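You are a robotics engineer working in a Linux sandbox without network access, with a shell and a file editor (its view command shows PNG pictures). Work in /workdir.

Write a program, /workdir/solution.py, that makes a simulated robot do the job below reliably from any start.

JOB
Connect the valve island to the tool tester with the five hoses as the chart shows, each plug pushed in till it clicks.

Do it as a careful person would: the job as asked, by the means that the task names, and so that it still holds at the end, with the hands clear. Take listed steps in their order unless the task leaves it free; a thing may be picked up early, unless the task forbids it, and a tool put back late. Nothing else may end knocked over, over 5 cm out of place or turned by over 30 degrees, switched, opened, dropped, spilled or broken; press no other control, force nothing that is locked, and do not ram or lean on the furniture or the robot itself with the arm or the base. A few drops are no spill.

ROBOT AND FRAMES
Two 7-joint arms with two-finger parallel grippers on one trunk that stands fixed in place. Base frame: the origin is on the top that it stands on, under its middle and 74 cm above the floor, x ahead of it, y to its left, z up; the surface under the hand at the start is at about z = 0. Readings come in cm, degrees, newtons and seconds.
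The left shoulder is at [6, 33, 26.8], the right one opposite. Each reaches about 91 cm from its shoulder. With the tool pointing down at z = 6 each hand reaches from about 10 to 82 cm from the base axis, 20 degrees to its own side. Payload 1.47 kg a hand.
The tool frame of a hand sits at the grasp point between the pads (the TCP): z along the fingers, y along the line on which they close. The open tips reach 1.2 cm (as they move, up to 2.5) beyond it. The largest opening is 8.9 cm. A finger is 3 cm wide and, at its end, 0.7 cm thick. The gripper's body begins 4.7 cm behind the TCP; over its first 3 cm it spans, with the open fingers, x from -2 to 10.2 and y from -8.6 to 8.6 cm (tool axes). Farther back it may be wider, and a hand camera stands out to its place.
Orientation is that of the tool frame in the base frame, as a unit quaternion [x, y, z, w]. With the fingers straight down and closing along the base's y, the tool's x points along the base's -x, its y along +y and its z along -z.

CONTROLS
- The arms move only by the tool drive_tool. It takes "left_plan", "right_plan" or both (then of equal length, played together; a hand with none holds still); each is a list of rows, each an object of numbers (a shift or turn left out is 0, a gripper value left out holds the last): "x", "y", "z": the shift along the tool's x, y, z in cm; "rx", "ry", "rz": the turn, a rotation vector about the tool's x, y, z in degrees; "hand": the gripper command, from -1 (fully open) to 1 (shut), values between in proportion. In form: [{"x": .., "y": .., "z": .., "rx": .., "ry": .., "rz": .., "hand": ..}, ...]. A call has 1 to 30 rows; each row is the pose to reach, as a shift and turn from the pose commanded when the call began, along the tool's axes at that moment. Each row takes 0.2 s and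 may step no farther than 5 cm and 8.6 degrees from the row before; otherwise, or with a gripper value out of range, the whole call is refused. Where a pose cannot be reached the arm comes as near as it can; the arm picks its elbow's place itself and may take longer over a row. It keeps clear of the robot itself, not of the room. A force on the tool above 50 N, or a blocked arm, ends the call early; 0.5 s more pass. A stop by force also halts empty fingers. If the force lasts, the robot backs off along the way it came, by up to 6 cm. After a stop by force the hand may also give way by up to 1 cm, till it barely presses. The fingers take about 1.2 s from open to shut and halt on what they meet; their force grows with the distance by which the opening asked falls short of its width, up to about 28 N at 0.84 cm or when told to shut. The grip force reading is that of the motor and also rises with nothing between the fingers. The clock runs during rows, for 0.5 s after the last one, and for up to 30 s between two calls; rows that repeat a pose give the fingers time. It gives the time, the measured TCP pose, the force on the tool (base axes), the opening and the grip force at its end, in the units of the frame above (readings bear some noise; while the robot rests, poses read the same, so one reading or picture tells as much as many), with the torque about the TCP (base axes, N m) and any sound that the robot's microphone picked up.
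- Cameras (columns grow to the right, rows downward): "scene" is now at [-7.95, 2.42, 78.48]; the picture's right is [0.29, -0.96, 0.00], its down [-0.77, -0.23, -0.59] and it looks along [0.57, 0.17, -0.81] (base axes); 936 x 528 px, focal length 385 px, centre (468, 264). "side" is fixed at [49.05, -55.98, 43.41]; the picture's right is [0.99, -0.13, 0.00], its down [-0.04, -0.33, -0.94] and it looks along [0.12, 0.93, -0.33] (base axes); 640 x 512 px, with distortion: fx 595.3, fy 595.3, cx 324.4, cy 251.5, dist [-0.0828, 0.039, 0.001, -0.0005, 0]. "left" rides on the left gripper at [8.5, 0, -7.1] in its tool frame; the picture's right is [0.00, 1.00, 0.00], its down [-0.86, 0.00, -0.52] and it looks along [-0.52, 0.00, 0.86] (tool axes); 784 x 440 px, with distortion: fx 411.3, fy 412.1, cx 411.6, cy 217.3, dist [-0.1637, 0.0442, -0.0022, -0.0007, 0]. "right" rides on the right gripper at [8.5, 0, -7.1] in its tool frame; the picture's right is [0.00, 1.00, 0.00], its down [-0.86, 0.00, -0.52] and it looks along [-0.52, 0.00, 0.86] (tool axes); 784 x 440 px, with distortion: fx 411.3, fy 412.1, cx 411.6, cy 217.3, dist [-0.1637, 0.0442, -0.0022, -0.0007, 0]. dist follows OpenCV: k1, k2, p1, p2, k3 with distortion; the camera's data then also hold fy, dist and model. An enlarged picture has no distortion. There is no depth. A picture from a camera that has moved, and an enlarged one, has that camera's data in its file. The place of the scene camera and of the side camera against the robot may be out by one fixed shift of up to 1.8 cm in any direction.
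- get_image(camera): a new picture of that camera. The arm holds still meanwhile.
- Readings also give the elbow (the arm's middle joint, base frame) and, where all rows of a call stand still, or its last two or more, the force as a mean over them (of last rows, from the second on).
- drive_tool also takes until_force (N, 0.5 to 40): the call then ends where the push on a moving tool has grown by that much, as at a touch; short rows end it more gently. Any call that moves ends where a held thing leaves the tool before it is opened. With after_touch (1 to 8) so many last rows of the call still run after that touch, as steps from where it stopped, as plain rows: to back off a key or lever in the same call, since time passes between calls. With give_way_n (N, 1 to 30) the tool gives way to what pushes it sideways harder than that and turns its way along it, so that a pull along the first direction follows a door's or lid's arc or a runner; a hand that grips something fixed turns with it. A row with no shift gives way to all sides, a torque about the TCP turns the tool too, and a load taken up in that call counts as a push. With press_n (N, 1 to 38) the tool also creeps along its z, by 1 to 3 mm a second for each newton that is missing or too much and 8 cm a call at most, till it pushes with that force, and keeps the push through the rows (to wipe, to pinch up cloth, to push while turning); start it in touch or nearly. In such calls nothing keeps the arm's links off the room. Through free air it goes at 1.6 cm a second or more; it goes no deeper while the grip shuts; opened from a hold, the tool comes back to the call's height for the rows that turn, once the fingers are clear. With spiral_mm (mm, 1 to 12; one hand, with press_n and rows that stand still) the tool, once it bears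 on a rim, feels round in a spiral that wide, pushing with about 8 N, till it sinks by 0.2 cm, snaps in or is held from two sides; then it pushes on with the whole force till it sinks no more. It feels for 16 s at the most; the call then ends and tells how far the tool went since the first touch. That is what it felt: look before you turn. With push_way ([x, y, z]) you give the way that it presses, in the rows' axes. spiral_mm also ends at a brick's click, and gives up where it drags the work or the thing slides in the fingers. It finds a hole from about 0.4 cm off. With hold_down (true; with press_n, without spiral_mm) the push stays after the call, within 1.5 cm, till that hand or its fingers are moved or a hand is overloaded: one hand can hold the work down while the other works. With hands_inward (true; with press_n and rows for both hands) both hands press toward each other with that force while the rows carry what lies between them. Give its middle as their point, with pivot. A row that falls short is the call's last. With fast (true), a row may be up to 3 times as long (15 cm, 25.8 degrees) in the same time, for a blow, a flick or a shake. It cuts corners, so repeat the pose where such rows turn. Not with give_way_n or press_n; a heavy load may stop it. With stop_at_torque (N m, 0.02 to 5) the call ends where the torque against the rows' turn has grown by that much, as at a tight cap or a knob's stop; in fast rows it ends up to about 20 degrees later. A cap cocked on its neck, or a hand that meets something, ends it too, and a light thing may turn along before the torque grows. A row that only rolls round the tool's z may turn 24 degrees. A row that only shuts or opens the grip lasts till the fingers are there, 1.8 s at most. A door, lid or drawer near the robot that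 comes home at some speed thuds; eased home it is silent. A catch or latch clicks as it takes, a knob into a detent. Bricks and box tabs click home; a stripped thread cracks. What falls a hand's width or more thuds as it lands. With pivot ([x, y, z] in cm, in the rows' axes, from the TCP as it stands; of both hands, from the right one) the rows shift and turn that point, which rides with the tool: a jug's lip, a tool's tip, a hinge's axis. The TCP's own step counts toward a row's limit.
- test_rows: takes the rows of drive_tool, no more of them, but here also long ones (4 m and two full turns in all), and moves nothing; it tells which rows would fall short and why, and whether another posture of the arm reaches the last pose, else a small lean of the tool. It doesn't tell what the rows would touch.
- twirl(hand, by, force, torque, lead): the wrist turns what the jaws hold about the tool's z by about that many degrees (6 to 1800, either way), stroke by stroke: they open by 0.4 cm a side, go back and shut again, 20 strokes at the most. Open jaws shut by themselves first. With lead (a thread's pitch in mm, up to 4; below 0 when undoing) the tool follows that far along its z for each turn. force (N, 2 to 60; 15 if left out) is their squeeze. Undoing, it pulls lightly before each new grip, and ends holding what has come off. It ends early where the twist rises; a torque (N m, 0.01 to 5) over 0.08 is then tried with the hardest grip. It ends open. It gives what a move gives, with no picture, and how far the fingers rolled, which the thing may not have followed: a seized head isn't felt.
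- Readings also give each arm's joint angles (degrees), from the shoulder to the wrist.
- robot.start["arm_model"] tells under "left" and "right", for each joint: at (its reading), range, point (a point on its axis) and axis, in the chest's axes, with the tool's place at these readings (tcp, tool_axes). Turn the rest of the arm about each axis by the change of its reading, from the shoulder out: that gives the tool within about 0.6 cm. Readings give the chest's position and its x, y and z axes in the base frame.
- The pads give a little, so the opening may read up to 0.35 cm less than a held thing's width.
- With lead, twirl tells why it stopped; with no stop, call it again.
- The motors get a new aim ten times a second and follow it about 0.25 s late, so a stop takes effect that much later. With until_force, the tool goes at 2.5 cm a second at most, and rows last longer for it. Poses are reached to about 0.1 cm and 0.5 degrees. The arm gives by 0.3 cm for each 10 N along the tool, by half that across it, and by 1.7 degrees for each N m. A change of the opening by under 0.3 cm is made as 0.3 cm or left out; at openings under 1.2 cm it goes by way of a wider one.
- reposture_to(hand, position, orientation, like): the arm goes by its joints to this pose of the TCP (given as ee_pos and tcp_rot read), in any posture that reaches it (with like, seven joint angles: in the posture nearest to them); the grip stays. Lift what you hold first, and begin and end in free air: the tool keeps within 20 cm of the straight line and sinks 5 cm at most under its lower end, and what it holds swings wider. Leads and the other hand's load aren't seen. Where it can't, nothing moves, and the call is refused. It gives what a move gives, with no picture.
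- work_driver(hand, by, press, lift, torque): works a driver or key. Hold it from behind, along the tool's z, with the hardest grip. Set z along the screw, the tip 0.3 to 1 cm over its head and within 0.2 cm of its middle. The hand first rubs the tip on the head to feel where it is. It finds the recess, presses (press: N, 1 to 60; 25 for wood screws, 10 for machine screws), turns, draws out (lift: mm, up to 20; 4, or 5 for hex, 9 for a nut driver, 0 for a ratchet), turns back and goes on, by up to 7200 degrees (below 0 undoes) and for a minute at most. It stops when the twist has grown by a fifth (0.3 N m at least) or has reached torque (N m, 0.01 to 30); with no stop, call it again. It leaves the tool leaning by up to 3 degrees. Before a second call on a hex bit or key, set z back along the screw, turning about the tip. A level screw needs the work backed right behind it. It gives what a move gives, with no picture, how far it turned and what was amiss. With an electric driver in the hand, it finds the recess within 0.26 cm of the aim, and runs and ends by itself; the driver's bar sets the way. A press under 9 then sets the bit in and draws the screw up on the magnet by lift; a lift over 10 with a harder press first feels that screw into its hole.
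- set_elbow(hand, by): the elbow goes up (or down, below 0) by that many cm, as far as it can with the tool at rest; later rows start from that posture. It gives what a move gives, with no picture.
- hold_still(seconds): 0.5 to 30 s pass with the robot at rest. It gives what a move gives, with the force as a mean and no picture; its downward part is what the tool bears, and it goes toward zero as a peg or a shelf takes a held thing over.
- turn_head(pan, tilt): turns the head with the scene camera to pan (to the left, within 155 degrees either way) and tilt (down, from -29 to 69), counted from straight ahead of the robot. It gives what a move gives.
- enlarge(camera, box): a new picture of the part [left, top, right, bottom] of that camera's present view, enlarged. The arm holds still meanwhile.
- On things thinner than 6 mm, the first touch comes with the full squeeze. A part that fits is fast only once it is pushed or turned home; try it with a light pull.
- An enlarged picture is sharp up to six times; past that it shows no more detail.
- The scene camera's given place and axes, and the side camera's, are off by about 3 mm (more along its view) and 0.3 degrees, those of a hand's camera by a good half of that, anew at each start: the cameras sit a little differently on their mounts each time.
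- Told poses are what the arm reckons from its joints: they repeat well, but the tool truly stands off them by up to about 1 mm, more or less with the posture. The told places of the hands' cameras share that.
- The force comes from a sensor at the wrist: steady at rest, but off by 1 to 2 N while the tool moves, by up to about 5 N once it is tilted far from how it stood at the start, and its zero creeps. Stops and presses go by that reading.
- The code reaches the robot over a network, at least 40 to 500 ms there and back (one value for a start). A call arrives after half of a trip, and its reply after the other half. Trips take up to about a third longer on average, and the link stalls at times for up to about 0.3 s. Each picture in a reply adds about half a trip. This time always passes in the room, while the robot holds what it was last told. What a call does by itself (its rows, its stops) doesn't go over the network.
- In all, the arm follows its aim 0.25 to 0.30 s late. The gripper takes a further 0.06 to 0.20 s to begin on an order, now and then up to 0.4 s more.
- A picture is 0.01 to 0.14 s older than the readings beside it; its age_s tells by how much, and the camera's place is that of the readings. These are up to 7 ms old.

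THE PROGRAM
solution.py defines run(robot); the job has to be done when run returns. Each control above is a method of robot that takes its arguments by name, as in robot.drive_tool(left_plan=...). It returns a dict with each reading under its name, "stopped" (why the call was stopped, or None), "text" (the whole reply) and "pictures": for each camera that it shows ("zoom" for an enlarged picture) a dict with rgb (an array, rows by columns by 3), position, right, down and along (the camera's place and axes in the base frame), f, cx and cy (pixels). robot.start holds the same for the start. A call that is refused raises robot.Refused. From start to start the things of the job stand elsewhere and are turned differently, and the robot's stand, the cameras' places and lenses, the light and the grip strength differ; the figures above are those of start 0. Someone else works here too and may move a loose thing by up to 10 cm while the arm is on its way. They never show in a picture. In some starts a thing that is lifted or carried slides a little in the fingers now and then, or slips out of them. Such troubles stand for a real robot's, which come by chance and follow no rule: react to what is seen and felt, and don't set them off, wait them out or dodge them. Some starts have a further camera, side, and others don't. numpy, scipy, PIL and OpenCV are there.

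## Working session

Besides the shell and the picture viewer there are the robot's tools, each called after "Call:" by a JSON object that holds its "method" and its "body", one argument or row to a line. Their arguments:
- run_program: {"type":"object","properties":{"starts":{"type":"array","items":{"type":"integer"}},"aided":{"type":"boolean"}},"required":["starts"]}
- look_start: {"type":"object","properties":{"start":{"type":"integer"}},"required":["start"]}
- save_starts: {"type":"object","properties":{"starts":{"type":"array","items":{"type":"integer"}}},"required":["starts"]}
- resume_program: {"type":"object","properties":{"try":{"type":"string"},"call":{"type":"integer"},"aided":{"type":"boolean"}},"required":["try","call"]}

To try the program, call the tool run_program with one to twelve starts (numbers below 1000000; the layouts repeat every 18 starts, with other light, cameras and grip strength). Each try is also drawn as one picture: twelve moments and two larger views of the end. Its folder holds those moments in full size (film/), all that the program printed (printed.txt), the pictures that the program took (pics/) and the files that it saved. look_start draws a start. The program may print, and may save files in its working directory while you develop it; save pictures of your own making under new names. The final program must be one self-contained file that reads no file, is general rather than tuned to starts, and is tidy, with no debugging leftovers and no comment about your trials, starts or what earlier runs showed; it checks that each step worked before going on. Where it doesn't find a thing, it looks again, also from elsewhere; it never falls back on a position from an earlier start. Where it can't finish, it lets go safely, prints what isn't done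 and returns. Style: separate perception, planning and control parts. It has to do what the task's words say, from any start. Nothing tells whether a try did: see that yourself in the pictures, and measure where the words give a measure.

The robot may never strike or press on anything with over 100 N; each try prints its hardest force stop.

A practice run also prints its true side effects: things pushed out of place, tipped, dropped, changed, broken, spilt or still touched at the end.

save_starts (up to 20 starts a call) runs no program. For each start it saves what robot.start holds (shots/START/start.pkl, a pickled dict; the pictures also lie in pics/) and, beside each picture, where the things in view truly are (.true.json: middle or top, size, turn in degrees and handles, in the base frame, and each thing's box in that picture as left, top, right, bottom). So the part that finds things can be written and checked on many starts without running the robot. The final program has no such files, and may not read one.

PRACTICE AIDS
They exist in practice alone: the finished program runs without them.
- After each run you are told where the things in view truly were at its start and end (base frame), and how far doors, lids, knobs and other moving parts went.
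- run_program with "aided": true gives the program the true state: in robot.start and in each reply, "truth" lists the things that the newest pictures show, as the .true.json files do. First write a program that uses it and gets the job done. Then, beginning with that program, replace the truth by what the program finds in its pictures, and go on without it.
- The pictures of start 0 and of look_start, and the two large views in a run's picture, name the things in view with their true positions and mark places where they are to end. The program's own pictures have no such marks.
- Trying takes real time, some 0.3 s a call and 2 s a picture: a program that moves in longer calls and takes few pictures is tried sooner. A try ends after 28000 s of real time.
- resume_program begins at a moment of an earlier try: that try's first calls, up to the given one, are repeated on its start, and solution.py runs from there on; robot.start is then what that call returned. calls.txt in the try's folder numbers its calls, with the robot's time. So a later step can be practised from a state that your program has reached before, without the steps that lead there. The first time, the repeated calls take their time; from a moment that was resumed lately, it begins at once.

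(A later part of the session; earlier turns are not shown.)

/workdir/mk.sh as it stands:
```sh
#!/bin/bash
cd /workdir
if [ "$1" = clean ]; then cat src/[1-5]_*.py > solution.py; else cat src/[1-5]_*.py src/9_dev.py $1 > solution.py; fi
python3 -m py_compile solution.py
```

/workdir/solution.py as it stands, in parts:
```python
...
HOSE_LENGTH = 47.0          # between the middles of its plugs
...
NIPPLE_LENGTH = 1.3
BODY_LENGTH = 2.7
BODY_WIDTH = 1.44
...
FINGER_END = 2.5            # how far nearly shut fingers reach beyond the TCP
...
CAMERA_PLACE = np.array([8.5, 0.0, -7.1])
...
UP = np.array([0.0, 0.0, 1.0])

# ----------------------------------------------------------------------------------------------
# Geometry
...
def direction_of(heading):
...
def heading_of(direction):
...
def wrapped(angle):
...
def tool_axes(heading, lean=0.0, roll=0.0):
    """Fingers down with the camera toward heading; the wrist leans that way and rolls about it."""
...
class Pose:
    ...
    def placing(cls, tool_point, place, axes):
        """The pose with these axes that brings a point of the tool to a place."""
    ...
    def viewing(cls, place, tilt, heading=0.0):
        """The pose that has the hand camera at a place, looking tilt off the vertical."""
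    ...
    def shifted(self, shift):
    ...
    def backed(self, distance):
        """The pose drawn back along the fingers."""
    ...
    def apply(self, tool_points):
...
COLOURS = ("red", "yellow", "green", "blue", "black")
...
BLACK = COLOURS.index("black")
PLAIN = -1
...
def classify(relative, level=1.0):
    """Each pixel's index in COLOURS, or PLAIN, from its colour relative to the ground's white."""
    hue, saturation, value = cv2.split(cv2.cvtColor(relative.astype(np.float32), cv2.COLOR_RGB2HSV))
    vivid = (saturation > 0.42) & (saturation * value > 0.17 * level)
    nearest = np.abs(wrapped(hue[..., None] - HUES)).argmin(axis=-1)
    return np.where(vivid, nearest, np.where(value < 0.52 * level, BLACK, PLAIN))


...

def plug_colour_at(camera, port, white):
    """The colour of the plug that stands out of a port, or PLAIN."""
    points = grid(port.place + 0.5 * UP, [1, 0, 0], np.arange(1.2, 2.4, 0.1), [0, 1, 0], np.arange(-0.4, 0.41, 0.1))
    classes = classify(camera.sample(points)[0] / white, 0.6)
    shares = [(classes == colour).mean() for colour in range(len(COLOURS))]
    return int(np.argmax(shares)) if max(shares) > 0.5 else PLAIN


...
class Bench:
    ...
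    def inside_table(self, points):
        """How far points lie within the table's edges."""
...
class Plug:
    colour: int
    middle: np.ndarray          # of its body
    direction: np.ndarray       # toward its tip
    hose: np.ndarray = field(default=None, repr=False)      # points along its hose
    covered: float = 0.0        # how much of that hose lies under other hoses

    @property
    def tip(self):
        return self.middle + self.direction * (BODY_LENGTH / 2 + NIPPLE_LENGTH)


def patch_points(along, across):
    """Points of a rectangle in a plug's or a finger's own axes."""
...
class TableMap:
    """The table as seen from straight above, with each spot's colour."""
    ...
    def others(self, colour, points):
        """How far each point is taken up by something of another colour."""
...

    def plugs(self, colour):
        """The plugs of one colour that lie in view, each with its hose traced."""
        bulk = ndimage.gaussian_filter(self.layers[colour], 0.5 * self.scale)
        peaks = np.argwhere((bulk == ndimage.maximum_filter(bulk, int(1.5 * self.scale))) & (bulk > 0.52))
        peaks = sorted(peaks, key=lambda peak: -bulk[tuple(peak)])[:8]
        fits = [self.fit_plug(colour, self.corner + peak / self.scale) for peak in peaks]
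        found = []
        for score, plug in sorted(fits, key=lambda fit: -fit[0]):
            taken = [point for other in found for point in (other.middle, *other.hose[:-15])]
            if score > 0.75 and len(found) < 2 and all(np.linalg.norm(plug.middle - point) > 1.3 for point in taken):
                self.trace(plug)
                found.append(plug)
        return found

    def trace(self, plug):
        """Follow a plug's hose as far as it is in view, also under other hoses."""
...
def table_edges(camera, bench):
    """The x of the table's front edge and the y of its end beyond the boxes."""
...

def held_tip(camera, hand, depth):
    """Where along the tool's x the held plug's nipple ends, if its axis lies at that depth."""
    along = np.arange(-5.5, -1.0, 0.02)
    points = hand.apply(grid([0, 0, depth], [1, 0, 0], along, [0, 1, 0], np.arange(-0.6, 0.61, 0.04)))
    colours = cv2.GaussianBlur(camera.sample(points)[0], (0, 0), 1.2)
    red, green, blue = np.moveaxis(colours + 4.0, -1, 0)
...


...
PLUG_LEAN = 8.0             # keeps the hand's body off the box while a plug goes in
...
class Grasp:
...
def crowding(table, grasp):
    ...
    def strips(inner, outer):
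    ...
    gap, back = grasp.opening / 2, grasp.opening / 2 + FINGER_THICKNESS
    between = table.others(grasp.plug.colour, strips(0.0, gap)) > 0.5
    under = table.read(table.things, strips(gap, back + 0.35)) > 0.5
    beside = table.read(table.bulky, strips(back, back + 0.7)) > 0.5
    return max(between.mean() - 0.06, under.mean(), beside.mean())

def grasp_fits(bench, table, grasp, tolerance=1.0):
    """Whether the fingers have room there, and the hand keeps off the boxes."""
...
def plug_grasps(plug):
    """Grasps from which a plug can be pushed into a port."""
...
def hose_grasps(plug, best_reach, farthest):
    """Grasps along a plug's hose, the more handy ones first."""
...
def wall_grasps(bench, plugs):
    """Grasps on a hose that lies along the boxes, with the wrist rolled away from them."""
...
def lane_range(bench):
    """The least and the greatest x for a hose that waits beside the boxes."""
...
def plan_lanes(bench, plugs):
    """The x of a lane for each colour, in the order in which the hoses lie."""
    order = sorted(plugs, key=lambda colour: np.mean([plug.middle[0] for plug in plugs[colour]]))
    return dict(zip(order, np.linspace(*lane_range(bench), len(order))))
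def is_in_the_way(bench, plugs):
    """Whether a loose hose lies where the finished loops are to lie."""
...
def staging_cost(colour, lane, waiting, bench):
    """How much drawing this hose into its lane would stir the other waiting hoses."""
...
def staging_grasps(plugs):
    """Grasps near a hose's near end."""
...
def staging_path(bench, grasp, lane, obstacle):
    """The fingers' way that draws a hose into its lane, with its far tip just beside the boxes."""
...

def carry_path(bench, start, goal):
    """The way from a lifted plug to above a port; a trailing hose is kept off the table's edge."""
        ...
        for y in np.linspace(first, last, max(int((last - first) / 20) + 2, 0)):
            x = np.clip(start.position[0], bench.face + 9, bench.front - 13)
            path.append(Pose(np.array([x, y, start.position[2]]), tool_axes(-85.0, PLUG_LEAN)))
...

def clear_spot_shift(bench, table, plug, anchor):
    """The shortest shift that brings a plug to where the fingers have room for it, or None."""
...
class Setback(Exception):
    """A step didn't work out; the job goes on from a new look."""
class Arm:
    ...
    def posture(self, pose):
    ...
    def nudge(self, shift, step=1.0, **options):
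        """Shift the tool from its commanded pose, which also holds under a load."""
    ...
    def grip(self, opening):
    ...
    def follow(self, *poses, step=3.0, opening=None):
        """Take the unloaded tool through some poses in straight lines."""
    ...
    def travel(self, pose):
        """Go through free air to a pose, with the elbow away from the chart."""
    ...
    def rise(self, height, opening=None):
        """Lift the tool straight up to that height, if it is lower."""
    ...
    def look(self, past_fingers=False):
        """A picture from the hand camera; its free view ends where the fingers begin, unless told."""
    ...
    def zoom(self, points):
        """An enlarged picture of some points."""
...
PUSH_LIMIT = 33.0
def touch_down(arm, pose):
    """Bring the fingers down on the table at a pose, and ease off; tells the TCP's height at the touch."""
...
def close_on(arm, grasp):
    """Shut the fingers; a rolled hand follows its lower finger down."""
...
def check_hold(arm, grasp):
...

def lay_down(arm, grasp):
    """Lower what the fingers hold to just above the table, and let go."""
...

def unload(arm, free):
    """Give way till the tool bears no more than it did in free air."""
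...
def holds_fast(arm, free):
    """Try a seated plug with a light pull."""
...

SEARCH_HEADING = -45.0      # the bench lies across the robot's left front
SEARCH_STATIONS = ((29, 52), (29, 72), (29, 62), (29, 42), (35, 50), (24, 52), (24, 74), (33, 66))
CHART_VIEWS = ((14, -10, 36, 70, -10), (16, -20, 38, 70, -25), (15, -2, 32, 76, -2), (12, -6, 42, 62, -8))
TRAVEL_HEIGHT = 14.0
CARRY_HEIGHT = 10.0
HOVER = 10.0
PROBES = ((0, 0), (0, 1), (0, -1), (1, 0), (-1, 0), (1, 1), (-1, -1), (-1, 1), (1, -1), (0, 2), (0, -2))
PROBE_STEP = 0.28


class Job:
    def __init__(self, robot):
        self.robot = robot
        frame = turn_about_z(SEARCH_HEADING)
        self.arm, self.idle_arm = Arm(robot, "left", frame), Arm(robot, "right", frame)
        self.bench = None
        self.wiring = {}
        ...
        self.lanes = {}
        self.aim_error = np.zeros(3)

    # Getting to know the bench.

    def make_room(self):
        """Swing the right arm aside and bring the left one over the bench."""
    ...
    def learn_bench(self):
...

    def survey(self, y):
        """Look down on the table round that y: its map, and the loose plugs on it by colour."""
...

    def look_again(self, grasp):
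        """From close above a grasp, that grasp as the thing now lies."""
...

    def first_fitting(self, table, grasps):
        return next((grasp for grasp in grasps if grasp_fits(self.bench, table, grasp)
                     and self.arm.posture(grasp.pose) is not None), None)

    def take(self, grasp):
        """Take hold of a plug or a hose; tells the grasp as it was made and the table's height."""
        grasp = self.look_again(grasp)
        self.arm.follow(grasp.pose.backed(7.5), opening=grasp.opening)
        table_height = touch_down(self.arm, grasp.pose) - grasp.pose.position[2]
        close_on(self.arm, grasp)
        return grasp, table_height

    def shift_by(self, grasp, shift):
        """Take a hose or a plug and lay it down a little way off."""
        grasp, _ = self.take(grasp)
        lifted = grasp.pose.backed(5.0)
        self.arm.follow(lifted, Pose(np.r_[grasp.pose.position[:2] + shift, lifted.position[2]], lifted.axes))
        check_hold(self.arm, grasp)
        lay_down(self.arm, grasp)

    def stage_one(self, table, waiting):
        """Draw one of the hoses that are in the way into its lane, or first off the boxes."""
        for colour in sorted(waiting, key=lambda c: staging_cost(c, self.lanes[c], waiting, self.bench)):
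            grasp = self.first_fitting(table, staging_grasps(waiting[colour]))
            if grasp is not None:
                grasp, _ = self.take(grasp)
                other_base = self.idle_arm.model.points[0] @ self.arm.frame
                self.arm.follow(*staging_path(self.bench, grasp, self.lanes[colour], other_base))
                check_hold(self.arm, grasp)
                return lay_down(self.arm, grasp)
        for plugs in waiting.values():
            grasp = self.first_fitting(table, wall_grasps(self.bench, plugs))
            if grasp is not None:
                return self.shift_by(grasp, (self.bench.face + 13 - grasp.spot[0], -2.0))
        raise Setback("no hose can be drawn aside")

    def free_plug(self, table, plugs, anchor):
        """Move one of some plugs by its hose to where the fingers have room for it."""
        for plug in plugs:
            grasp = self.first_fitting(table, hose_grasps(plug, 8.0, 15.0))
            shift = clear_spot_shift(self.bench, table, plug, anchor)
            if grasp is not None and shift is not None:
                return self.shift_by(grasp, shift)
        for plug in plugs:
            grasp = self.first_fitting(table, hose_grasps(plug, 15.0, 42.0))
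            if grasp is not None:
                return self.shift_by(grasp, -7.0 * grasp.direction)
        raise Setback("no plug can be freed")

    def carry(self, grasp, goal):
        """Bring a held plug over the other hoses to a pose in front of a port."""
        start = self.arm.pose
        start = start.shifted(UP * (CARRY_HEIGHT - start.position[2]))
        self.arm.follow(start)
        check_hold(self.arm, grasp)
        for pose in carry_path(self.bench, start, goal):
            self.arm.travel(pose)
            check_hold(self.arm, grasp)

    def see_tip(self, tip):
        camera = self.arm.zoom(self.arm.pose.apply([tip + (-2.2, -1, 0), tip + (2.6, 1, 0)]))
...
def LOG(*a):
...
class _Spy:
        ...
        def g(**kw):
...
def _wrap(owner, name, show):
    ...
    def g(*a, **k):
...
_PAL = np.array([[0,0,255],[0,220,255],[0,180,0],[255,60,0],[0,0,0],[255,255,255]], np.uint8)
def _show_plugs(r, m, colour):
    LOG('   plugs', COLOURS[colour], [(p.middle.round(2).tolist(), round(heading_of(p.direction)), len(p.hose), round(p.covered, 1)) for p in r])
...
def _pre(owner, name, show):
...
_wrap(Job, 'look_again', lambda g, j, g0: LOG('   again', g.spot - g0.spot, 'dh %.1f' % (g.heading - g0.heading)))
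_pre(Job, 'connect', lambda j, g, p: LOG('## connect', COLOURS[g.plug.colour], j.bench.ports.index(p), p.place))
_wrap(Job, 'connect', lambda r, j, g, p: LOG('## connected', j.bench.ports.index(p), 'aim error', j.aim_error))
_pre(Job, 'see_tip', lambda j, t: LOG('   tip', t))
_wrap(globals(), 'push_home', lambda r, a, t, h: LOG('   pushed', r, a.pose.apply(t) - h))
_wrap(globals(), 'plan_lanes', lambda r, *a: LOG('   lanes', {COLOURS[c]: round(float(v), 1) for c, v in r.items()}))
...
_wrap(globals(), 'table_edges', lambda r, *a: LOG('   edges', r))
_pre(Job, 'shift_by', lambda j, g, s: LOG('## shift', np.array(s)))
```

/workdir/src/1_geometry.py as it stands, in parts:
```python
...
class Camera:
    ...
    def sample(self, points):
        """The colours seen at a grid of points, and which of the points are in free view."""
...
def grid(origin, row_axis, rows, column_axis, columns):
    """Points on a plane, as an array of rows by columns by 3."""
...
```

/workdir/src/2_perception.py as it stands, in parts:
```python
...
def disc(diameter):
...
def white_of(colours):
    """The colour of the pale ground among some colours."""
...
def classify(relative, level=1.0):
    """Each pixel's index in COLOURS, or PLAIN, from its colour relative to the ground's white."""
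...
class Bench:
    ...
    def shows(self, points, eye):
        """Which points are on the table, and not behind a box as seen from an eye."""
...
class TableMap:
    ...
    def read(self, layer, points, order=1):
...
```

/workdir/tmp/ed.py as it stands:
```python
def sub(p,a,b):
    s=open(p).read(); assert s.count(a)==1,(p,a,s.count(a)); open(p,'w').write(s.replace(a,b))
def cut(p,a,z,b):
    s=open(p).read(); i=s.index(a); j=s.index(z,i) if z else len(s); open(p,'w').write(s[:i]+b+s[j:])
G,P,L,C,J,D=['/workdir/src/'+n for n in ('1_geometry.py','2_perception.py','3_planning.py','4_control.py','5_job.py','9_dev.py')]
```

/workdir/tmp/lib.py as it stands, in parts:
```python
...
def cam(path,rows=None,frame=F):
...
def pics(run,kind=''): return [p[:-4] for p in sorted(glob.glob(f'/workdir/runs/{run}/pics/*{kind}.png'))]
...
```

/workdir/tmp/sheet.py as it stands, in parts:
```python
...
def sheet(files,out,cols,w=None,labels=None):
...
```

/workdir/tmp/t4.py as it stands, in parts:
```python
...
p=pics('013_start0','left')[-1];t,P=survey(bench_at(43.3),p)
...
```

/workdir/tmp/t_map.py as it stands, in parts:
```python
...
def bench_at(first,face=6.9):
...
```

View /workdir/tmp/s.jpg

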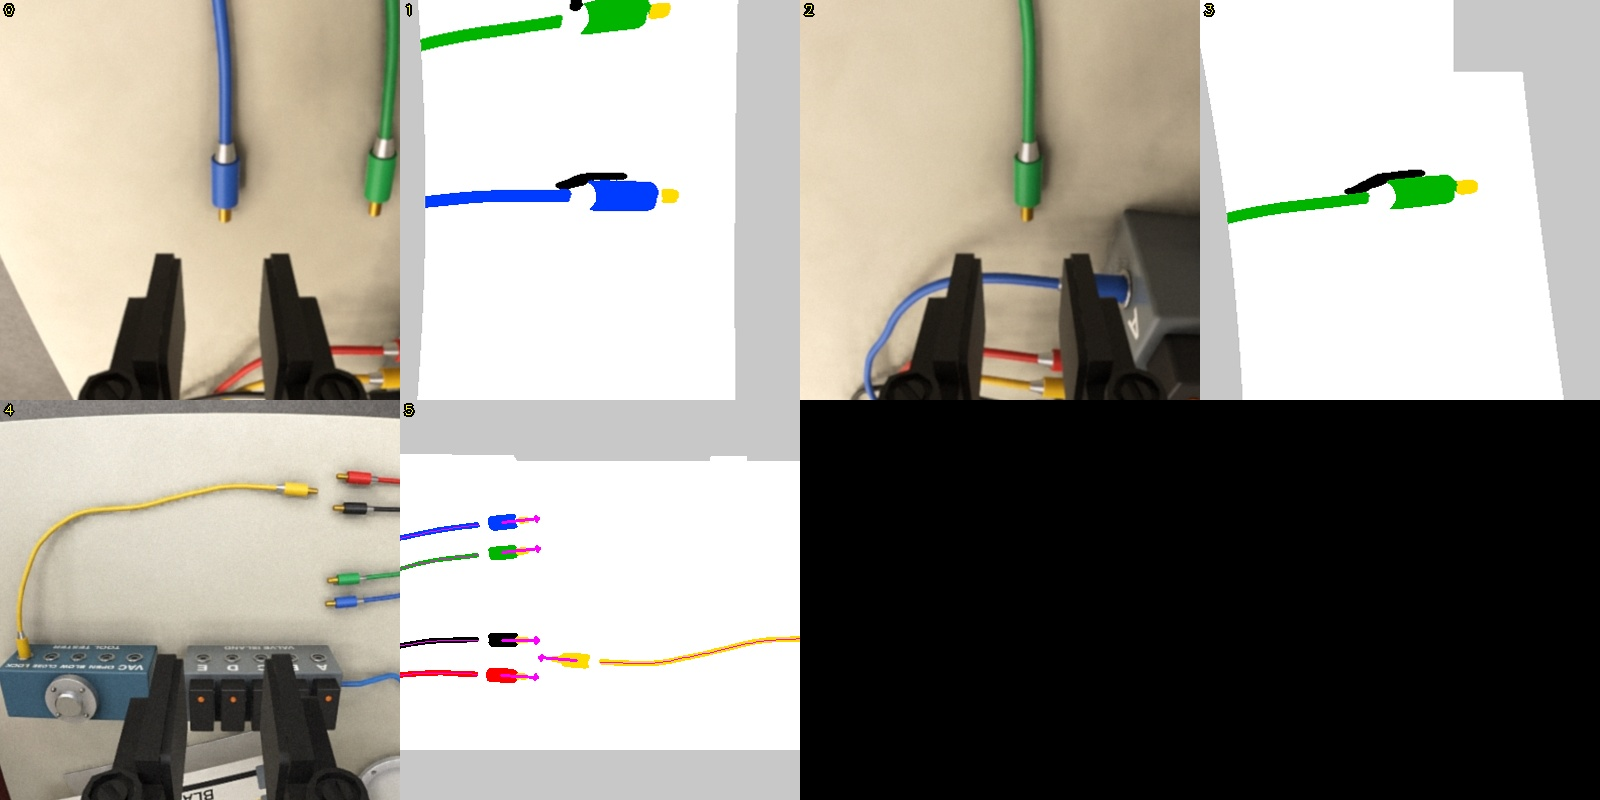

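```bash
cd /workdir && cat > tmp/t5.py <<'E'
__name__='x'
exec(open('/workdir/tmp/t_map.py').read())
import matplotlib
E
cat > tmp/t5.py <<'E'
__name__='x'
exec(open('/workdir/tmp/t_map.py').read())
b=bench_at(43.3);b.front,b.end=35.3,91.8
def val(path,corner,size,scale):
    c=cam(path,255);xs,ys=(np.arange(int(l*scale))/scale for l in size)
    pts=grid([*corner,.72],[1,0,0],xs,[0,1,0],ys);col,seen=c.sample(pts);seen&=b.shows(pts,c.position)
    rel=cv2.GaussianBlur(col/white_of(col[seen]),(0,0),.7);d=np.where(seen,rel.min(-1),0).astype(np.float32)
    level=np.maximum(cv2.blur(cv2.morphologyEx(d,cv2.MORPH_CLOSE,disc(3.5*scale)),(5,5)),.3)
    v=rel.max(-1)/level;k=classify(rel,level)
    im=np.full(v.shape+(3,),255,np.uint8)
    for t,cc in ((.6,(200,255,200)),(.52,(0,200,0)),(.46,(0,220,255)),(.40,(0,0,255)),(.34,(255,0,0)),(.28,(0,0,0))): im[(v<t)&seen]=cc
    im[(k>=0)&(k<4)]=(190,190,190)
    return cv2.resize(im,(400,400),interpolation=cv2.INTER_NEAREST)
ims=[]
ps=pics('013_start4','left')
ims.append(val(ps[-2],(8,34),(9,9),22))
ims.append(val([p for p in ps if 252<int(p[-8:-5])<260][0],(20,34),(9,9),22))
ims.append(val('runs/012_start4/pics/097_left',(21,34),(9,9),22))
ims.append(val('runs/012_start0/pics/081_left',(15,38),(12,12),22))
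ims.append(val('runs/012_start0/pics/079_left',(12,32),(20,20),10))
ims.append(val('runs/012_start4/pics/028_left',(14,64),(20,20),10))
ims.append(val('runs/008_start8/pics/034_left',(14,70),(20,20),10))
ims.append(val('runs/008_start5/pics/'+pics('008_start5','left')[-1].split('/')[-1],(14,70),(20,20),10))
sheet(ims,'tmp/s.jpg',4,400)
E
python3 tmp/t5.py
```

```text
(no output)
```

View /workdir/tmp/s.jpg

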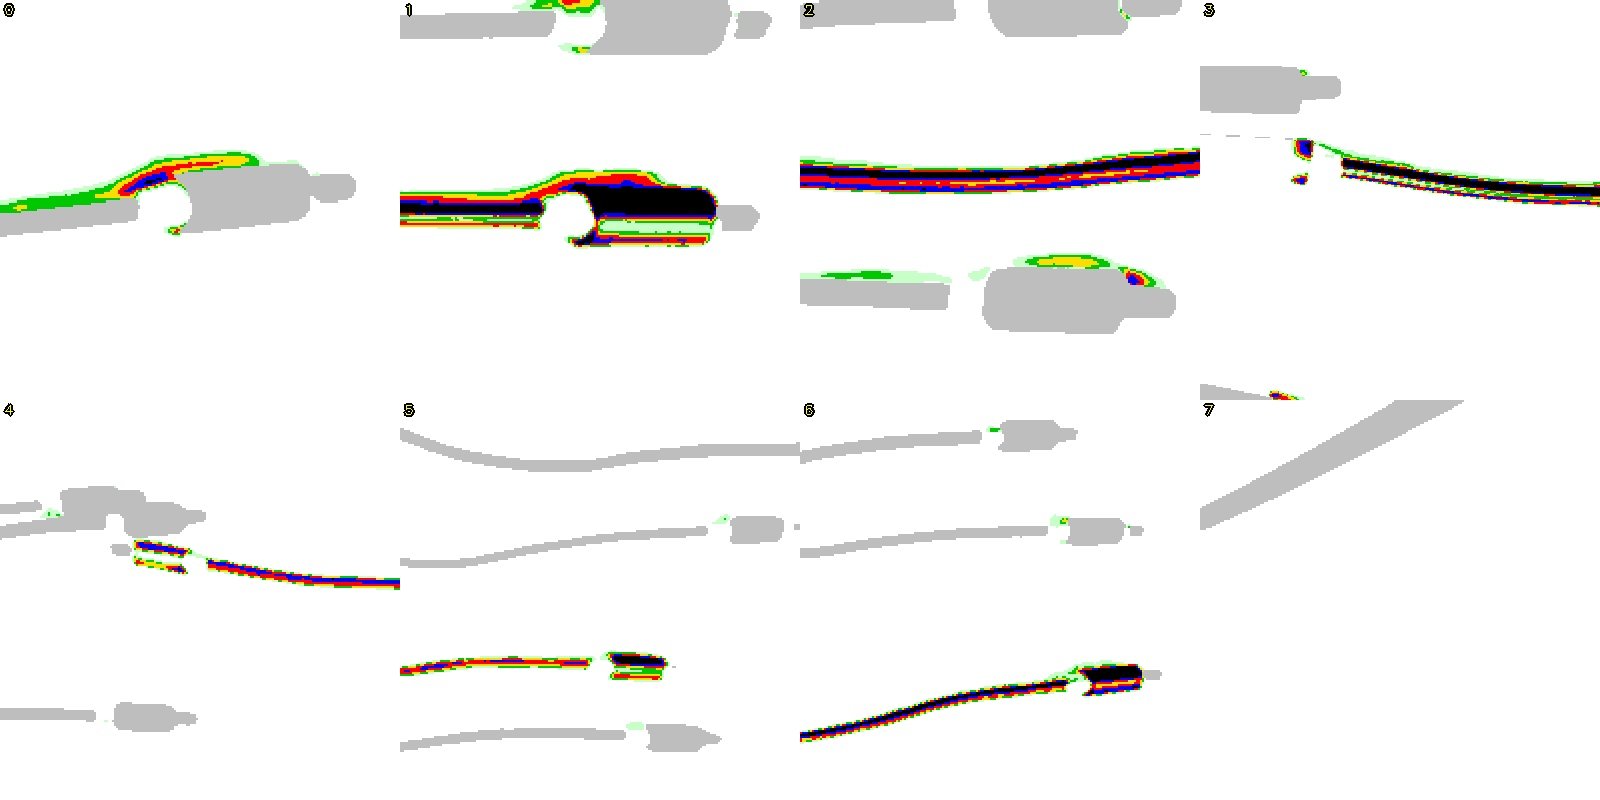

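```bash
cd /workdir && python3 - <<'E'
s=open('tmp/t5.py').read()
s=s.replace("    im=np.full(v.shape","    rr=cv2.GaussianBlur(col,(0,0),1.0)/white_of(col[seen]);v0=v;v=np.log(rr[...,2]/rr[...,0])\n    im=np.full(v.shape")
s=s.replace("((.6,(200,255,200)),(.52,(0,200,0)),(.46,(0,220,255)),(.40,(0,0,255)),(.34,(255,0,0)),(.28,(0,0,0))): im[(v<t)&seen]=cc","((9,(0,0,0)),(.12,(255,0,0)),(.06,(0,200,0)),(.0,(200,255,200)),(-.06,(0,220,255)),(-.12,(0,0,255))): im[(v<t)&seen&(v0<.8)]=cc")
exec(s)
E
```

```text
(no output)
```

View /workdir/tmp/s.jpg

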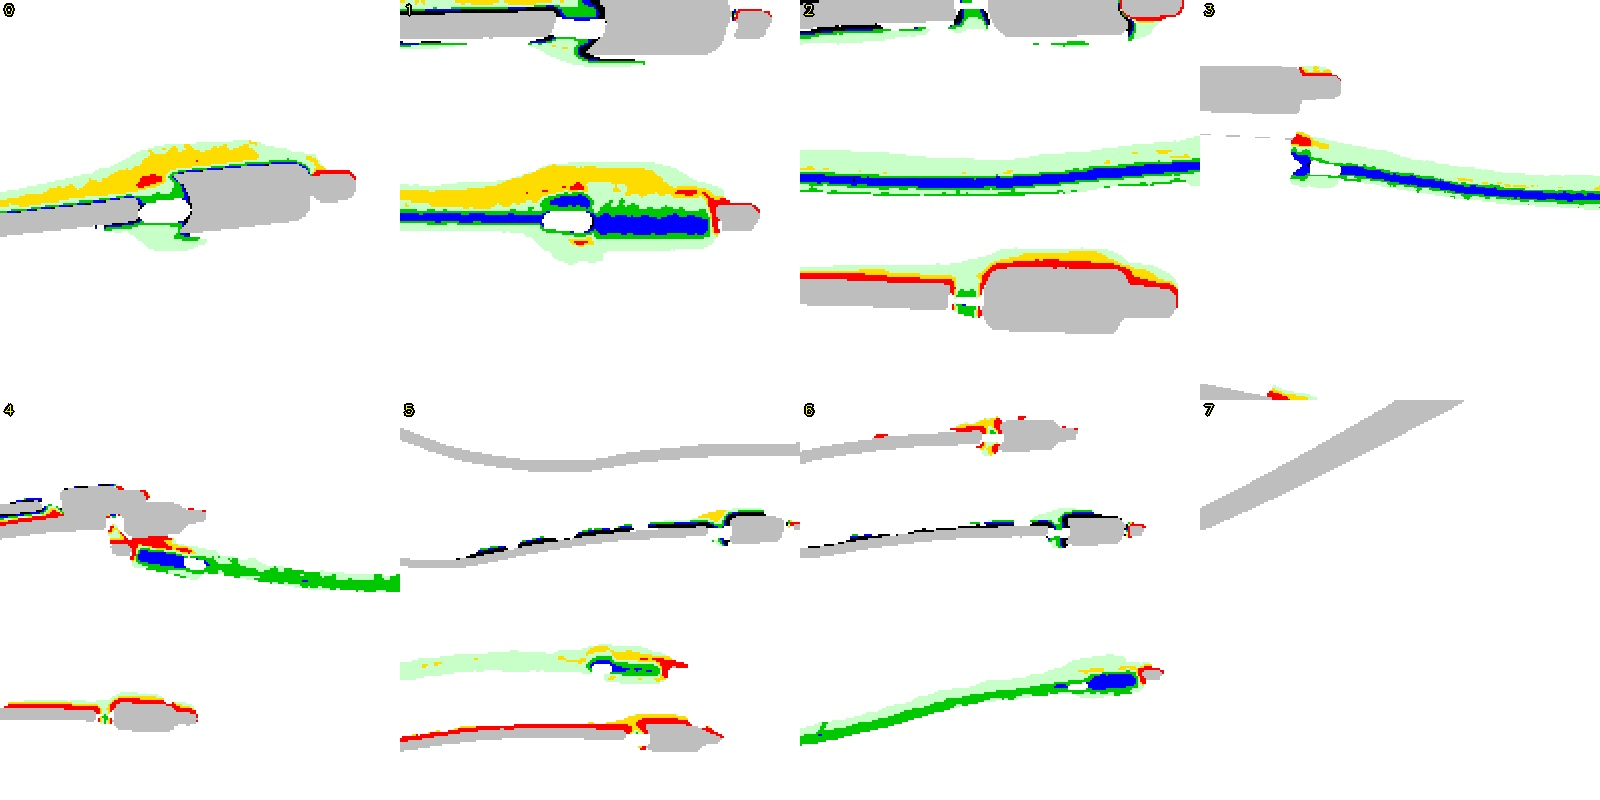

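```bash
cd /workdir && python3 - <<'E'
exec(open('tmp/ed.py').read())
sub(P,"""    return np.where(vivid, nearest, np.where(value < 0.52 * level, BLACK, PLAIN))""",
"""    # A shadow on the table is warmer in tint than the table, and black plastic is cooler.
    tint = np.log((relative[..., 2] + 0.02) / (relative[..., 0] + 0.02))
    limit = 0.53 + 2.3 * np.clip(np.minimum(tint, 0.24 - tint), -0.09, 0.08)
    return np.where(vivid, nearest, np.where(value < limit * level, BLACK, PLAIN))""")
cut(P,"def plug_colour_at","# ------",'''def plug_gap(camera, port, colour, white):
    """How far a plug of that colour stands off its seat in a port, or None if there is none."""
    step = 0.05
    xs = np.arange(0.0, 5.2, step)
    points = grid(port.place + 0.4 * UP, [1, 0, 0], xs, [0, 1, 0], np.arange(-0.55, 0.56, step))
    colours = cv2.GaussianBlur(camera.sample(points)[0], (0, 0), 1.0)
    share = (classify(colours / white, 0.9) == colour).mean(axis=1)
    ends = np.flatnonzero((xs > BODY_LENGTH - 0.6) & (xs < BODY_LENGTH + 1.6))
    scores = [share[end - 30:end].mean() - share[end:end + 14].mean() for end in ends]
    return xs[ends[np.argmax(scores)]] - BODY_LENGTH if max(scores) > 0.35 else None


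''')
cut(P,"    def plugs(self, colour):","        bulk = ",'''    def seated_plug(self, colour, port):
        """The plug in a port, at the place on the map where it shows."""
        middle = port.place + (BODY_LENGTH / 2, 0, 0)
        sight = (middle - self.eye) / (middle - self.eye)[2]
        return Plug(colour, (middle + sight * (BODY_WIDTH / 2 - middle[2]))[:2], np.array([-1.0, 0.0]))

    def plugs(self, colour, seated=()):
        """The loose plugs of one colour that lie in view, each with its hose traced."""
''')
cut(P,"            taken = [point","                self.trace(plug)",'''            taken = [point for other in found for point in (other.middle, *other.hose[:-15])]
            apart = (all(np.linalg.norm(plug.middle - point) > 1.3 for point in taken)
                     and all(np.linalg.norm(plug.middle - other.middle) > 3.5 for other in seated))
            if score > 0.75 and apart and len(found) + len(seated) < 2:
''')
sub(L,"""    between = table.others(grasp.plug.colour, strips(0.0, gap)) > 0.5
    under = table.read(table.things, strips(gap, back + 0.35)) > 0.5
""","""    under = table.read(table.things, strips(max(gap - 0.1, grasp.width / 2 + 0.35), back + 0.35)) > 0.5
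""")
sub(L,"max(between.mean() - 0.06, under.mean(), beside.mean())","max(under.mean(), beside.mean())")
sub(L,"x = np.clip(start.position[0], bench.face + 9, bench.front - 13)","x = np.clip(start.position[0] - 4, bench.face + 8.5, bench.front - 16)")
sub(L,"def carry_path(",'''def urgency(bench, plug, port):
    """Hoses whose free ends will land clear of the waiting ones go first, then the outer ones."""
    landing = port.place[1] - 0.7 * HOSE_LENGTH - bench.first
    return plug.covered < 0.3, max(landing, 0.0), plug.middle[0]


def retrieving_move(port, grasp):
    """The shift and the turn that lay a plugged-in hose back along the table."""
    place = port.place[:2] + (0.82 * grasp.reach - 2) * direction_of(-55.0)
    turn = np.clip(wrapped(-75.0 - heading_of(-grasp.direction)), -130 - grasp.heading, 130 - grasp.heading)
    return place - grasp.spot, turn


def carry_path(''')
sub(L,"def clear_spot_shift(bench, table, plug, anchor):","def clear_spot_shift(bench, table, plug, anchor=None):")
cut(C,"def lay_down","def unload",'''def lay_down(arm, height, opening):
    """Lower the tool toward that height, or till it touches, and let go."""
    if arm.pose.position[2] > height:
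        arm.nudge(UP * (height - arm.pose.position[2]), until_force=5.0)
    arm.grip(opening)


def push_home(arm, tip, hole):
    """Push the held plug at a hole, yielding sideways. Tells whether it clicked, and how far it sank."""
    free, clicked, touch = arm.force, False, None
    step = np.array([-0.6, 0.0, 0.0])
    for _ in range(26):
        arm.nudge(step, step=0.25)
        load = arm.force - free
        depth = hole[0] - arm.pose.apply(tip)[0]
        if touch is None and load[0] > 2.5:
            touch = depth
        sunk = 0.0 if touch is None else depth - touch
        clicked = arm.heard_click
        on_face = load[0] > 12.0 and sunk < 0.25 and depth < 0.8
        if clicked or on_face or load[0] > PUSH_LIMIT or depth > 2.6 or arm.reply["stopped"]:
            break
        advance = 0.15 if np.linalg.norm(load[1:]) > 4.0 else 0.3
        step = np.array([-advance, 0.015 * load[1], 0.015 * load[2] - (0.15 * advance if load[0] > 2.5 else 0)])
    unload(arm, free)
    return clicked and holds_fast(arm, free), sunk


''')
cut(J,"SEARCH_HEADING =","class Job",'''SEARCH_HEADING = -45.0      # the bench lies across the robot's left front
SEARCH_STATIONS = ((29, 52), (30, 68), (29, 60), (29, 42), (35, 50), (24, 52), (26, 74), (35, 66))
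CHART_VIEWS = ((14, -10, 36, 70, -10), (16, -20, 38, 70, -25), (15, -2, 32, 76, -2), (12, -6, 42, 62, -8))
SURVEY_SHIFTS = ((0, 0, 0), (-2, 7, -3), (1, -9, 0), (-1, 14, 2), (2, -16, -4))
TRAVEL_HEIGHT = 14.0
CARRY_HEIGHT = 10.0
HOVER = 10.0
PROBES = ((0, 0), (0, 1), (0, -1), (1, 0), (-1, 0), (0, 2), (0, -2), (1, 1), (-1, -1), (-1, 1), (1, -1))
PROBE_STEP = 0.28
INSERT_AXES = tool_axes(0.0, PLUG_LEAN)
HELD_TIP = np.array([-3.5, 0.0, 2.6])       # where a well-held plug's tip is in the tool frame
MOST_STEPS = 70
MOST_SETBACKS_IN_A_ROW = 10


''')
sub(J,"""        self.aim_error = np.zeros(3)
""","""        self.aim_error = np.zeros(3)
        self.white = None
        self.setbacks = 0
        self.failed_spots = []
""")
cut(J,"    def survey(","    def look_again",'''    def survey(self):
        """Look down on the table, from another place after a setback: its map, and the loose plugs by colour."""
        arm, bench = self.arm, self.bench
        arm.rise(TRAVEL_HEIGHT, opening=2.4 if abs(arm.width - 2.4) > 0.8 else None)
        place = np.array([bench.face + 23, bench.first + (3 if self.connected else 12), 50.0])
        place += SURVEY_SHIFTS[self.setbacks % len(SURVEY_SHIFTS)]
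        arm.travel(Pose.viewing(place, 21))
        camera = arm.look()
        if np.isinf(bench.front):
            bench.front, bench.end = table_edges(camera, bench)
        table = TableMap(camera, bench, (bench.face - 6, place[1] - 46), (42, 96), 10)
        self.white = table.white
        plugs = {}
        for colour, ports in self.wiring.items():
            seated = [table.seated_plug(colour, port) for port in ports if port in self.connected]
            if len(seated) < 2:
                plugs[colour] = table.plugs(colour, seated)
        return table, plugs

    def inspect(self, row):
        """Look down on a row of ports: for each, how far its plug stands off its seat, or None."""
        self.arm.rise(TRAVEL_HEIGHT + 4, opening=2.4)
        middle = np.mean([port.place for port in row], axis=0)
        self.arm.travel(Pose.viewing(middle + (10, 0, 22), 36))
        camera = self.arm.zoom([row[0].place + (-1, -2, 0), row[-1].place + (8, 2, 0)])
        white = white_of(camera.rgb)
        colours = {port: colour for colour, ports in self.wiring.items() for port in ports}
        return {port: plug_gap(camera, port, colours[port], white) for port in row}

''')
cut(J,"    def first_fitting","    def stage_one",'''    def first_fitting(self, table, grasps):
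        """The first grasp that has room, is within reach and hasn't failed twice."""
        for grasp in grasps:
            failures = sum(np.linalg.norm(grasp.spot - spot) < 1.2 for spot in self.failed_spots)
            if failures < 2 and grasp_fits(self.bench, table, grasp) and self.arm.posture(grasp.pose) is not None:
                return grasp
        return None

    def take(self, grasp):
        """Take hold of a plug or a hose; tells the grasp as it was made and the table's height."""
        self.failed_spots.append(grasp.spot)
        grasp = self.look_again(grasp)
        self.arm.follow(grasp.pose.backed(7.5), opening=grasp.opening)
        table_height = touch_down(self.arm, grasp.pose) - grasp.pose.position[2]
        close_on(self.arm, grasp)
        return grasp, table_height

    def shift_by(self, grasp, shift, turn=0.0):
        """Take a hose or a plug and lay it down a little way off."""
        grasp, _ = self.take(grasp)
        goal = replace(grasp, spot=grasp.spot + shift, heading=grasp.heading + turn).pose
        self.arm.follow(grasp.pose.backed(5.5), goal.shifted(5 * UP))
        check_hold(self.arm, grasp)
        lay_down(self.arm, goal.position[2] + 0.5, grasp.opening)

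''')
cut(J,"    def stage_one",None,'''    def stage_one(self, table, waiting):
        """Draw one of the hoses that are in the way into its lane, or first off the boxes."""
        for colour in sorted(waiting, key=lambda c: staging_cost(c, self.lanes[c], waiting, self.bench)):
            grasp = self.first_fitting(table, staging_grasps(waiting[colour]))
            if grasp is not None:
                grasp, _ = self.take(grasp)
                other_base = self.idle_arm.model.points[0] @ self.arm.frame
                self.arm.follow(*staging_path(self.bench, grasp, self.lanes[colour], other_base))
                check_hold(self.arm, grasp)
                return lay_down(self.arm, grasp.pose.position[2] + 0.5, grasp.opening)
        for plugs in waiting.values():
            grasp = self.first_fitting(table, wall_grasps(self.bench, plugs))
            if grasp is not None:
                return self.shift_by(grasp, (self.bench.face + 13 - grasp.spot[0], -2.0))
        raise Setback("no hose can be drawn aside")

    def free_plug(self, table, plugs, anchor=None):
        """Move one of some plugs by its hose to where the fingers have room for it."""
        for plug in plugs:
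            grasp = self.first_fitting(table, hose_grasps(plug, 8.0, 15.0))
            shift = clear_spot_shift(self.bench, table, plug, anchor)
            if grasp is not None and shift is not None:
                return self.shift_by(grasp, shift)
        for plug in plugs:
            grasp = self.first_fitting(table, hose_grasps(plug, 15.0, 42.0 if anchor is None else 25.0))
            if grasp is not None:
                return self.shift_by(grasp, -7.0 * grasp.direction)
        raise Setback("no plug can be freed")

    def retrieve(self, table, colour, port):
        """Lay a hose that is plugged in at one end back along the table, so that its other end shows."""
        plug = table.seated_plug(colour, port)
        table.trace(plug)
        grasps = [grasp for grasp in hose_grasps(plug, 42.0, 42.0)
                  if grasp.reach > 18 and self.bench.inside_table(grasp.spot) > 2.0 and abs(grasp.heading) < 100]
        grasp = self.first_fitting(table, grasps)
        if grasp is None:
            raise Setback(f"the {COLOURS[colour]} hose's free end is out of sight")
        self.shift_by(grasp, *retrieving_move(port, grasp))

    # Plugging in.

    def see_tip(self, tip):
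        camera = self.arm.zoom(self.arm.pose.apply([tip + (-2.2, -1, 0), tip + (2.6, 1, 0)]))
        return held_tip(camera, self.arm.pose, tip[2])

    def connect(self, grasp, port):
        """Take a plug and push it into a port till it clicks; failing that, lay it down again."""
        arm = self.arm
        grasp, table_height = self.take(grasp)
        tip = (np.r_[grasp.plug.tip, table_height + BODY_WIDTH / 2] - arm.pose.position) @ arm.pose.axes * (1, 0, 1)
        first_seen = self.see_tip(tip)
        lifted = arm.pose.shifted(UP * (CARRY_HEIGHT - arm.pose.position[2]))
        path = [lifted] + carry_path(self.bench, lifted, Pose.placing(tip, port.place + (1.0, 0, 0), INSERT_AXES))
        arm.follow(lifted)
        for pose in path[1:]:
            check_hold(arm, grasp)
            arm.travel(pose)
        entered = self.insert(grasp, port, tip, first_seen)
        if not entered:
            arm.follow(path[-1])
            arm.travel(path[-2])
            raise Setback("the plug didn't go in")
        arm.grip(2.3)
        if port not in self.connected:
            self.settle(next(row for row in self.bench.rows if port in row))

    def insert(self, grasp, port, tip, first_seen):
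        """Feel for the hole with the held plug, and push it home. Tells whether it is in the hole."""
        arm = self.arm
        for probe in PROBES:
            check_hold(arm, grasp)
            seen = self.see_tip(tip)
            slide = 0.0 if None in (seen, first_seen) else seen - first_seen
            if abs(slide) > 1.3:
                break
            now = slid_tip(tip, slide)
            aim = port.place + self.aim_error + PROBE_STEP * np.r_[0, probe]
            standoff = 0.7 + 0.6 * abs(slide)
            arm.follow(Pose.placing(now, aim + (standoff + 0.6, 0, 0), INSERT_AXES), step=2.0)
            arm.follow(Pose.placing(now, aim + (standoff, 0, 0), INSERT_AXES))
            seated, sunk = push_home(arm, now, aim)
            if seated:
                self.connected.add(port)
                if abs(slide) < 0.25:
                    self.aim_error = (self.aim_error + arm.pose.apply(now) + (NIPPLE_LENGTH, 0, 0) - port.place) / 2
            if seated or sunk > 0.45:
                return True
            arm.nudge([max(aim[0] + standoff + 0.6 - arm.pose.apply(now)[0], 0.1), 0, 0])
        return False

    def reseat(self, port, gap):
        """Take a plug that sits only part way in its port, and push it home."""
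        arm, hole = self.arm, port.place + self.aim_error
        pose = Pose.placing(HELD_TIP + (-0.2, 0, 0), hole + (gap - NIPPLE_LENGTH, 0, 0), INSERT_AXES)
        arm.travel(pose.backed(HOVER))
        arm.follow(pose.backed(3.0), opening=2.4)
        if arm.nudge(3.0 * INSERT_AXES[:, 2], step=0.4, until_force=5.0):
            raise Setback("the fingers came down on something")
        arm.grip(0.0)
        if arm.width > 1.2 and push_home(arm, HELD_TIP, hole)[0]:
            self.connected.add(port)
        arm.grip(2.3)

    def settle(self, row):
        """See which of a row's plugs are home, and push on those that are only part way in."""
        for _ in range(3):
            gaps = self.inspect(row)
            self.connected -= set(row)
            self.connected |= {port for port, gap in gaps.items() if gap is not None and gap < SEATED_GAP}
            loose = [port for port, gap in gaps.items() if gap is not None and gap >= SEATED_GAP]
            if not loose:
                return
            self.reseat(loose[0], gaps[loose[0]])
        raise Setback("a plug won't go home")

    # The order of work.

    def finish_hose(self, table, colour, plugs):
        """Go on with a hose that has one end plugged in."""
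        anchor, port = sorted(self.wiring[colour], key=lambda port: port not in self.connected)
        if not plugs:
            if self.setbacks == 0:
                raise Setback(f"the {COLOURS[colour]} hose's free end is out of sight")
            return self.retrieve(table, colour, anchor)
        grasp = self.first_fitting(table, plug_grasps(plugs[0]))
        if grasp is None:
            return self.free_plug(table, plugs, anchor)
        self.connect(grasp, port)

    def begin_hose(self, table, plugs):
        """Plug the far end of a waiting hose into its farther port."""
        far = [plug for found in plugs.values() for plug in found if plug.direction[1] > -0.2]
        far.sort(key=lambda plug: urgency(self.bench, plug, self.wiring[plug.colour][0]), reverse=True)
        grasp = self.first_fitting(table, [grasp for plug in far for grasp in plug_grasps(plug)])
        if grasp is None:
            return self.free_plug(table, far)
        self.connect(grasp, self.wiring[grasp.plug.colour][0])

    def step(self):
        """Look at the table and do the next thing."""
        table, plugs = self.survey()
        self.lanes = self.lanes or plan_lanes(self.bench, plugs)
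        begun = [colour for colour in plugs if self.connected & set(self.wiring[colour])]
        waiting = {colour: found for colour, found in plugs.items() if is_in_the_way(self.bench, found)}
        if begun:
            self.finish_hose(table, begun[0], plugs[begun[0]])
        elif waiting and self.setbacks < MOST_SETBACKS_IN_A_ROW - 3:
            self.stage_one(table, waiting)
        else:
            self.begin_hose(table, plugs)

    def let_go(self):
        """Lay down whatever the fingers hold."""
        if self.arm.holds_something and self.arm.pose.position[0] > self.bench.face + 5:
            lay_down(self.arm, FINGER_END + 1.5, 2.4)
        else:
            self.arm.grip(2.4)

    def work(self):
        self.learn_bench()
        for _ in range(MOST_STEPS):
            try:
                if len(self.connected) < len(self.bench.ports):
                    self.step()
                else:
                    for row in self.bench.rows:
                        self.settle(row)
                    if len(self.connected) == len(self.bench.ports):
                        break
                self.setbacks, self.failed_spots = 0, []
            except (Setback, self.robot.Refused):
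                self.let_go()
                self.setbacks += 1
                if self.setbacks == MOST_SETBACKS_IN_A_ROW:
                    break
        self.survey()


def run(robot):
    Job(robot).work()
''')
sub(J,"MOST_STEPS = 70","SEATED_GAP = 0.9\nMOST_STEPS = 70")
sub(J,"        self.white = None\n","")
sub(J,"        self.white = table.white\n","")
sub(C,"""    @property
    def heard_click""","""    @property
    def holds_something(self):
        return 0.2 < self.width < 1.62

    @property
    def heard_click""")
sub(P,"def held_tip(",'''def slid_tip(tip, slide):
    """The likeliest place of a held plug's tip that the camera has seen slide along the tool's x."""
    sight = tip - CAMERA_PLACE
    return tip + slide * np.array([0.4, 0.0, -0.6 * sight[2] / sight[0]])


def held_tip(''')
sub(L,"np.mean([plug.middle[0] for plug in plugs[colour]]))","np.mean([plug.middle[0] for plug in plugs[colour]] or lane_range(bench)))")
sub(D,"def _show_plugs(r, m, colour):","def _show_plugs(r, m, colour, *a):")
sub(D,"lambda j, g, s: LOG('## shift', np.array(s))","lambda j, g, s, t=0: LOG('## shift', np.array(s), t)")
open(D,'a').write('''_wrap(Job, 'inspect', lambda r, *a: LOG('## gaps', [None if v is None else round(float(v), 2) for v in r.values()]))
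_pre(Job, 'reseat', lambda j, p, g: LOG('## reseat', j.bench.ports.index(p), g))
_pre(Job, 'retrieve', lambda j, *a: LOG('## retrieve'))
''')
sub(D,"LOG('   pushed', r, a.pose.apply(t) - h)","LOG('   pushed', bool(r[0]), '%.2f' % r[1], a.pose.apply(t) - h)")
sub(D,"LOG('## connected', j.bench.ports.index(p), 'aim error', j.aim_error)","LOG('   aim', j.aim_error)")
sub(D,"LOG('## connect', COLOURS[g.plug.colour], j.bench.ports.index(p), p.place)","LOG('   port', j.bench.ports.index(p), p.place)")
E
./mk.sh && python3 tmp/t3.py | cut -c1-150 | head -8 && python3 tmp/t4.py && cat > tmp/names.py <<'E'
# crude undefined-name check
import ast,builtins,sys
t=ast.parse(open('/workdir/solution.py').read())
d=set(dir(builtins))
for n in ast.walk(t):
    if isinstance(n,(ast.FunctionDef,ast.ClassDef)): d.add(n.name)
    elif isinstance(n,ast.Name) and isinstance(n.ctx,ast.Store): d.add(n.id)
    elif isinstance(n,ast.arg): d.add(n.arg)
    elif isinstance(n,ast.alias): d.add((n.asname or n.name).split('.')[0])
    elif isinstance(n,ast.ExceptHandler) and n.name: d.add(n.name)
used={n.id for n in ast.walk(t) if isinstance(n,ast.Name) and isinstance(n.ctx,ast.Load)}|{n.attr for n in ast.walk(t) if isinstance(n,ast.Attribute)}
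print('undefined',{n.id for n in ast.walk(t) if isinstance(n,ast.Name) and n.id not in d})
top=[n.name for n in ast.walk(t) if isinstance(n,(ast.FunctionDef,ast.ClassDef))]+[x.id for n in t.body if isinstance(n,ast.Assign) for x in n.targets if isinstance(x,ast.Name)]
print('unused',[n for n in top if n not in used and not n.startswith('_') and n!='run'])
E
python3 tmp/names.py
```

```text
[-0.34  0.   -0.94] [-0.34 -0.   -0.94]
edges 35.300000000000004 91.7
red [[27.8, 39.1]] | stage [25.15 10.87] r31 h85 roll0.0 o1.7 | plug [27.8  38.28] r4 h-92 roll0.0 o2.5 | wall None
yellow [[17.9, 39.6]] | stage None | plug None | wall None
green [[17.0, 36.5]] | stage None | plug None | wall None
blue [[9.0, 36.9], [9.6, 82.5]] | stage None | plug None | wall [ 9.   36.93] r3 h-91 roll-0.0 o2.3
black [[25.1, 85.2], [19.8, 40.1]] | stage [20.98 48.01] r11 h86 roll0.0 o1.7 | plug [25.07 84.33] r4 h-92 roll0.0 o2.5 | wall None
edges 35.300000000000004 91.7
319_left green 0.47 Plug(colour=2, middle=array([20.49, 39.72]), direction=array([0., 1.]), covered=0.0)
319_left blue 1.21 Plug(colour=3, middle=array([20.5 , 39.75]), direction=array([0., 1.]), covered=0.0)
405_left green 1.2 Plug(colour=2, middle=array([12.43, 39.35]), direction=array([-0.1 ,  0.99]), covered=0.0)
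405_left blue 0.48 Plug(colour=3, middle=array([12.43, 39.3 ]), direction=array([-0.1 ,  0.99]), covered=0.0)
edges 35.300000000000004 91.9
undefined set()
unused []
```

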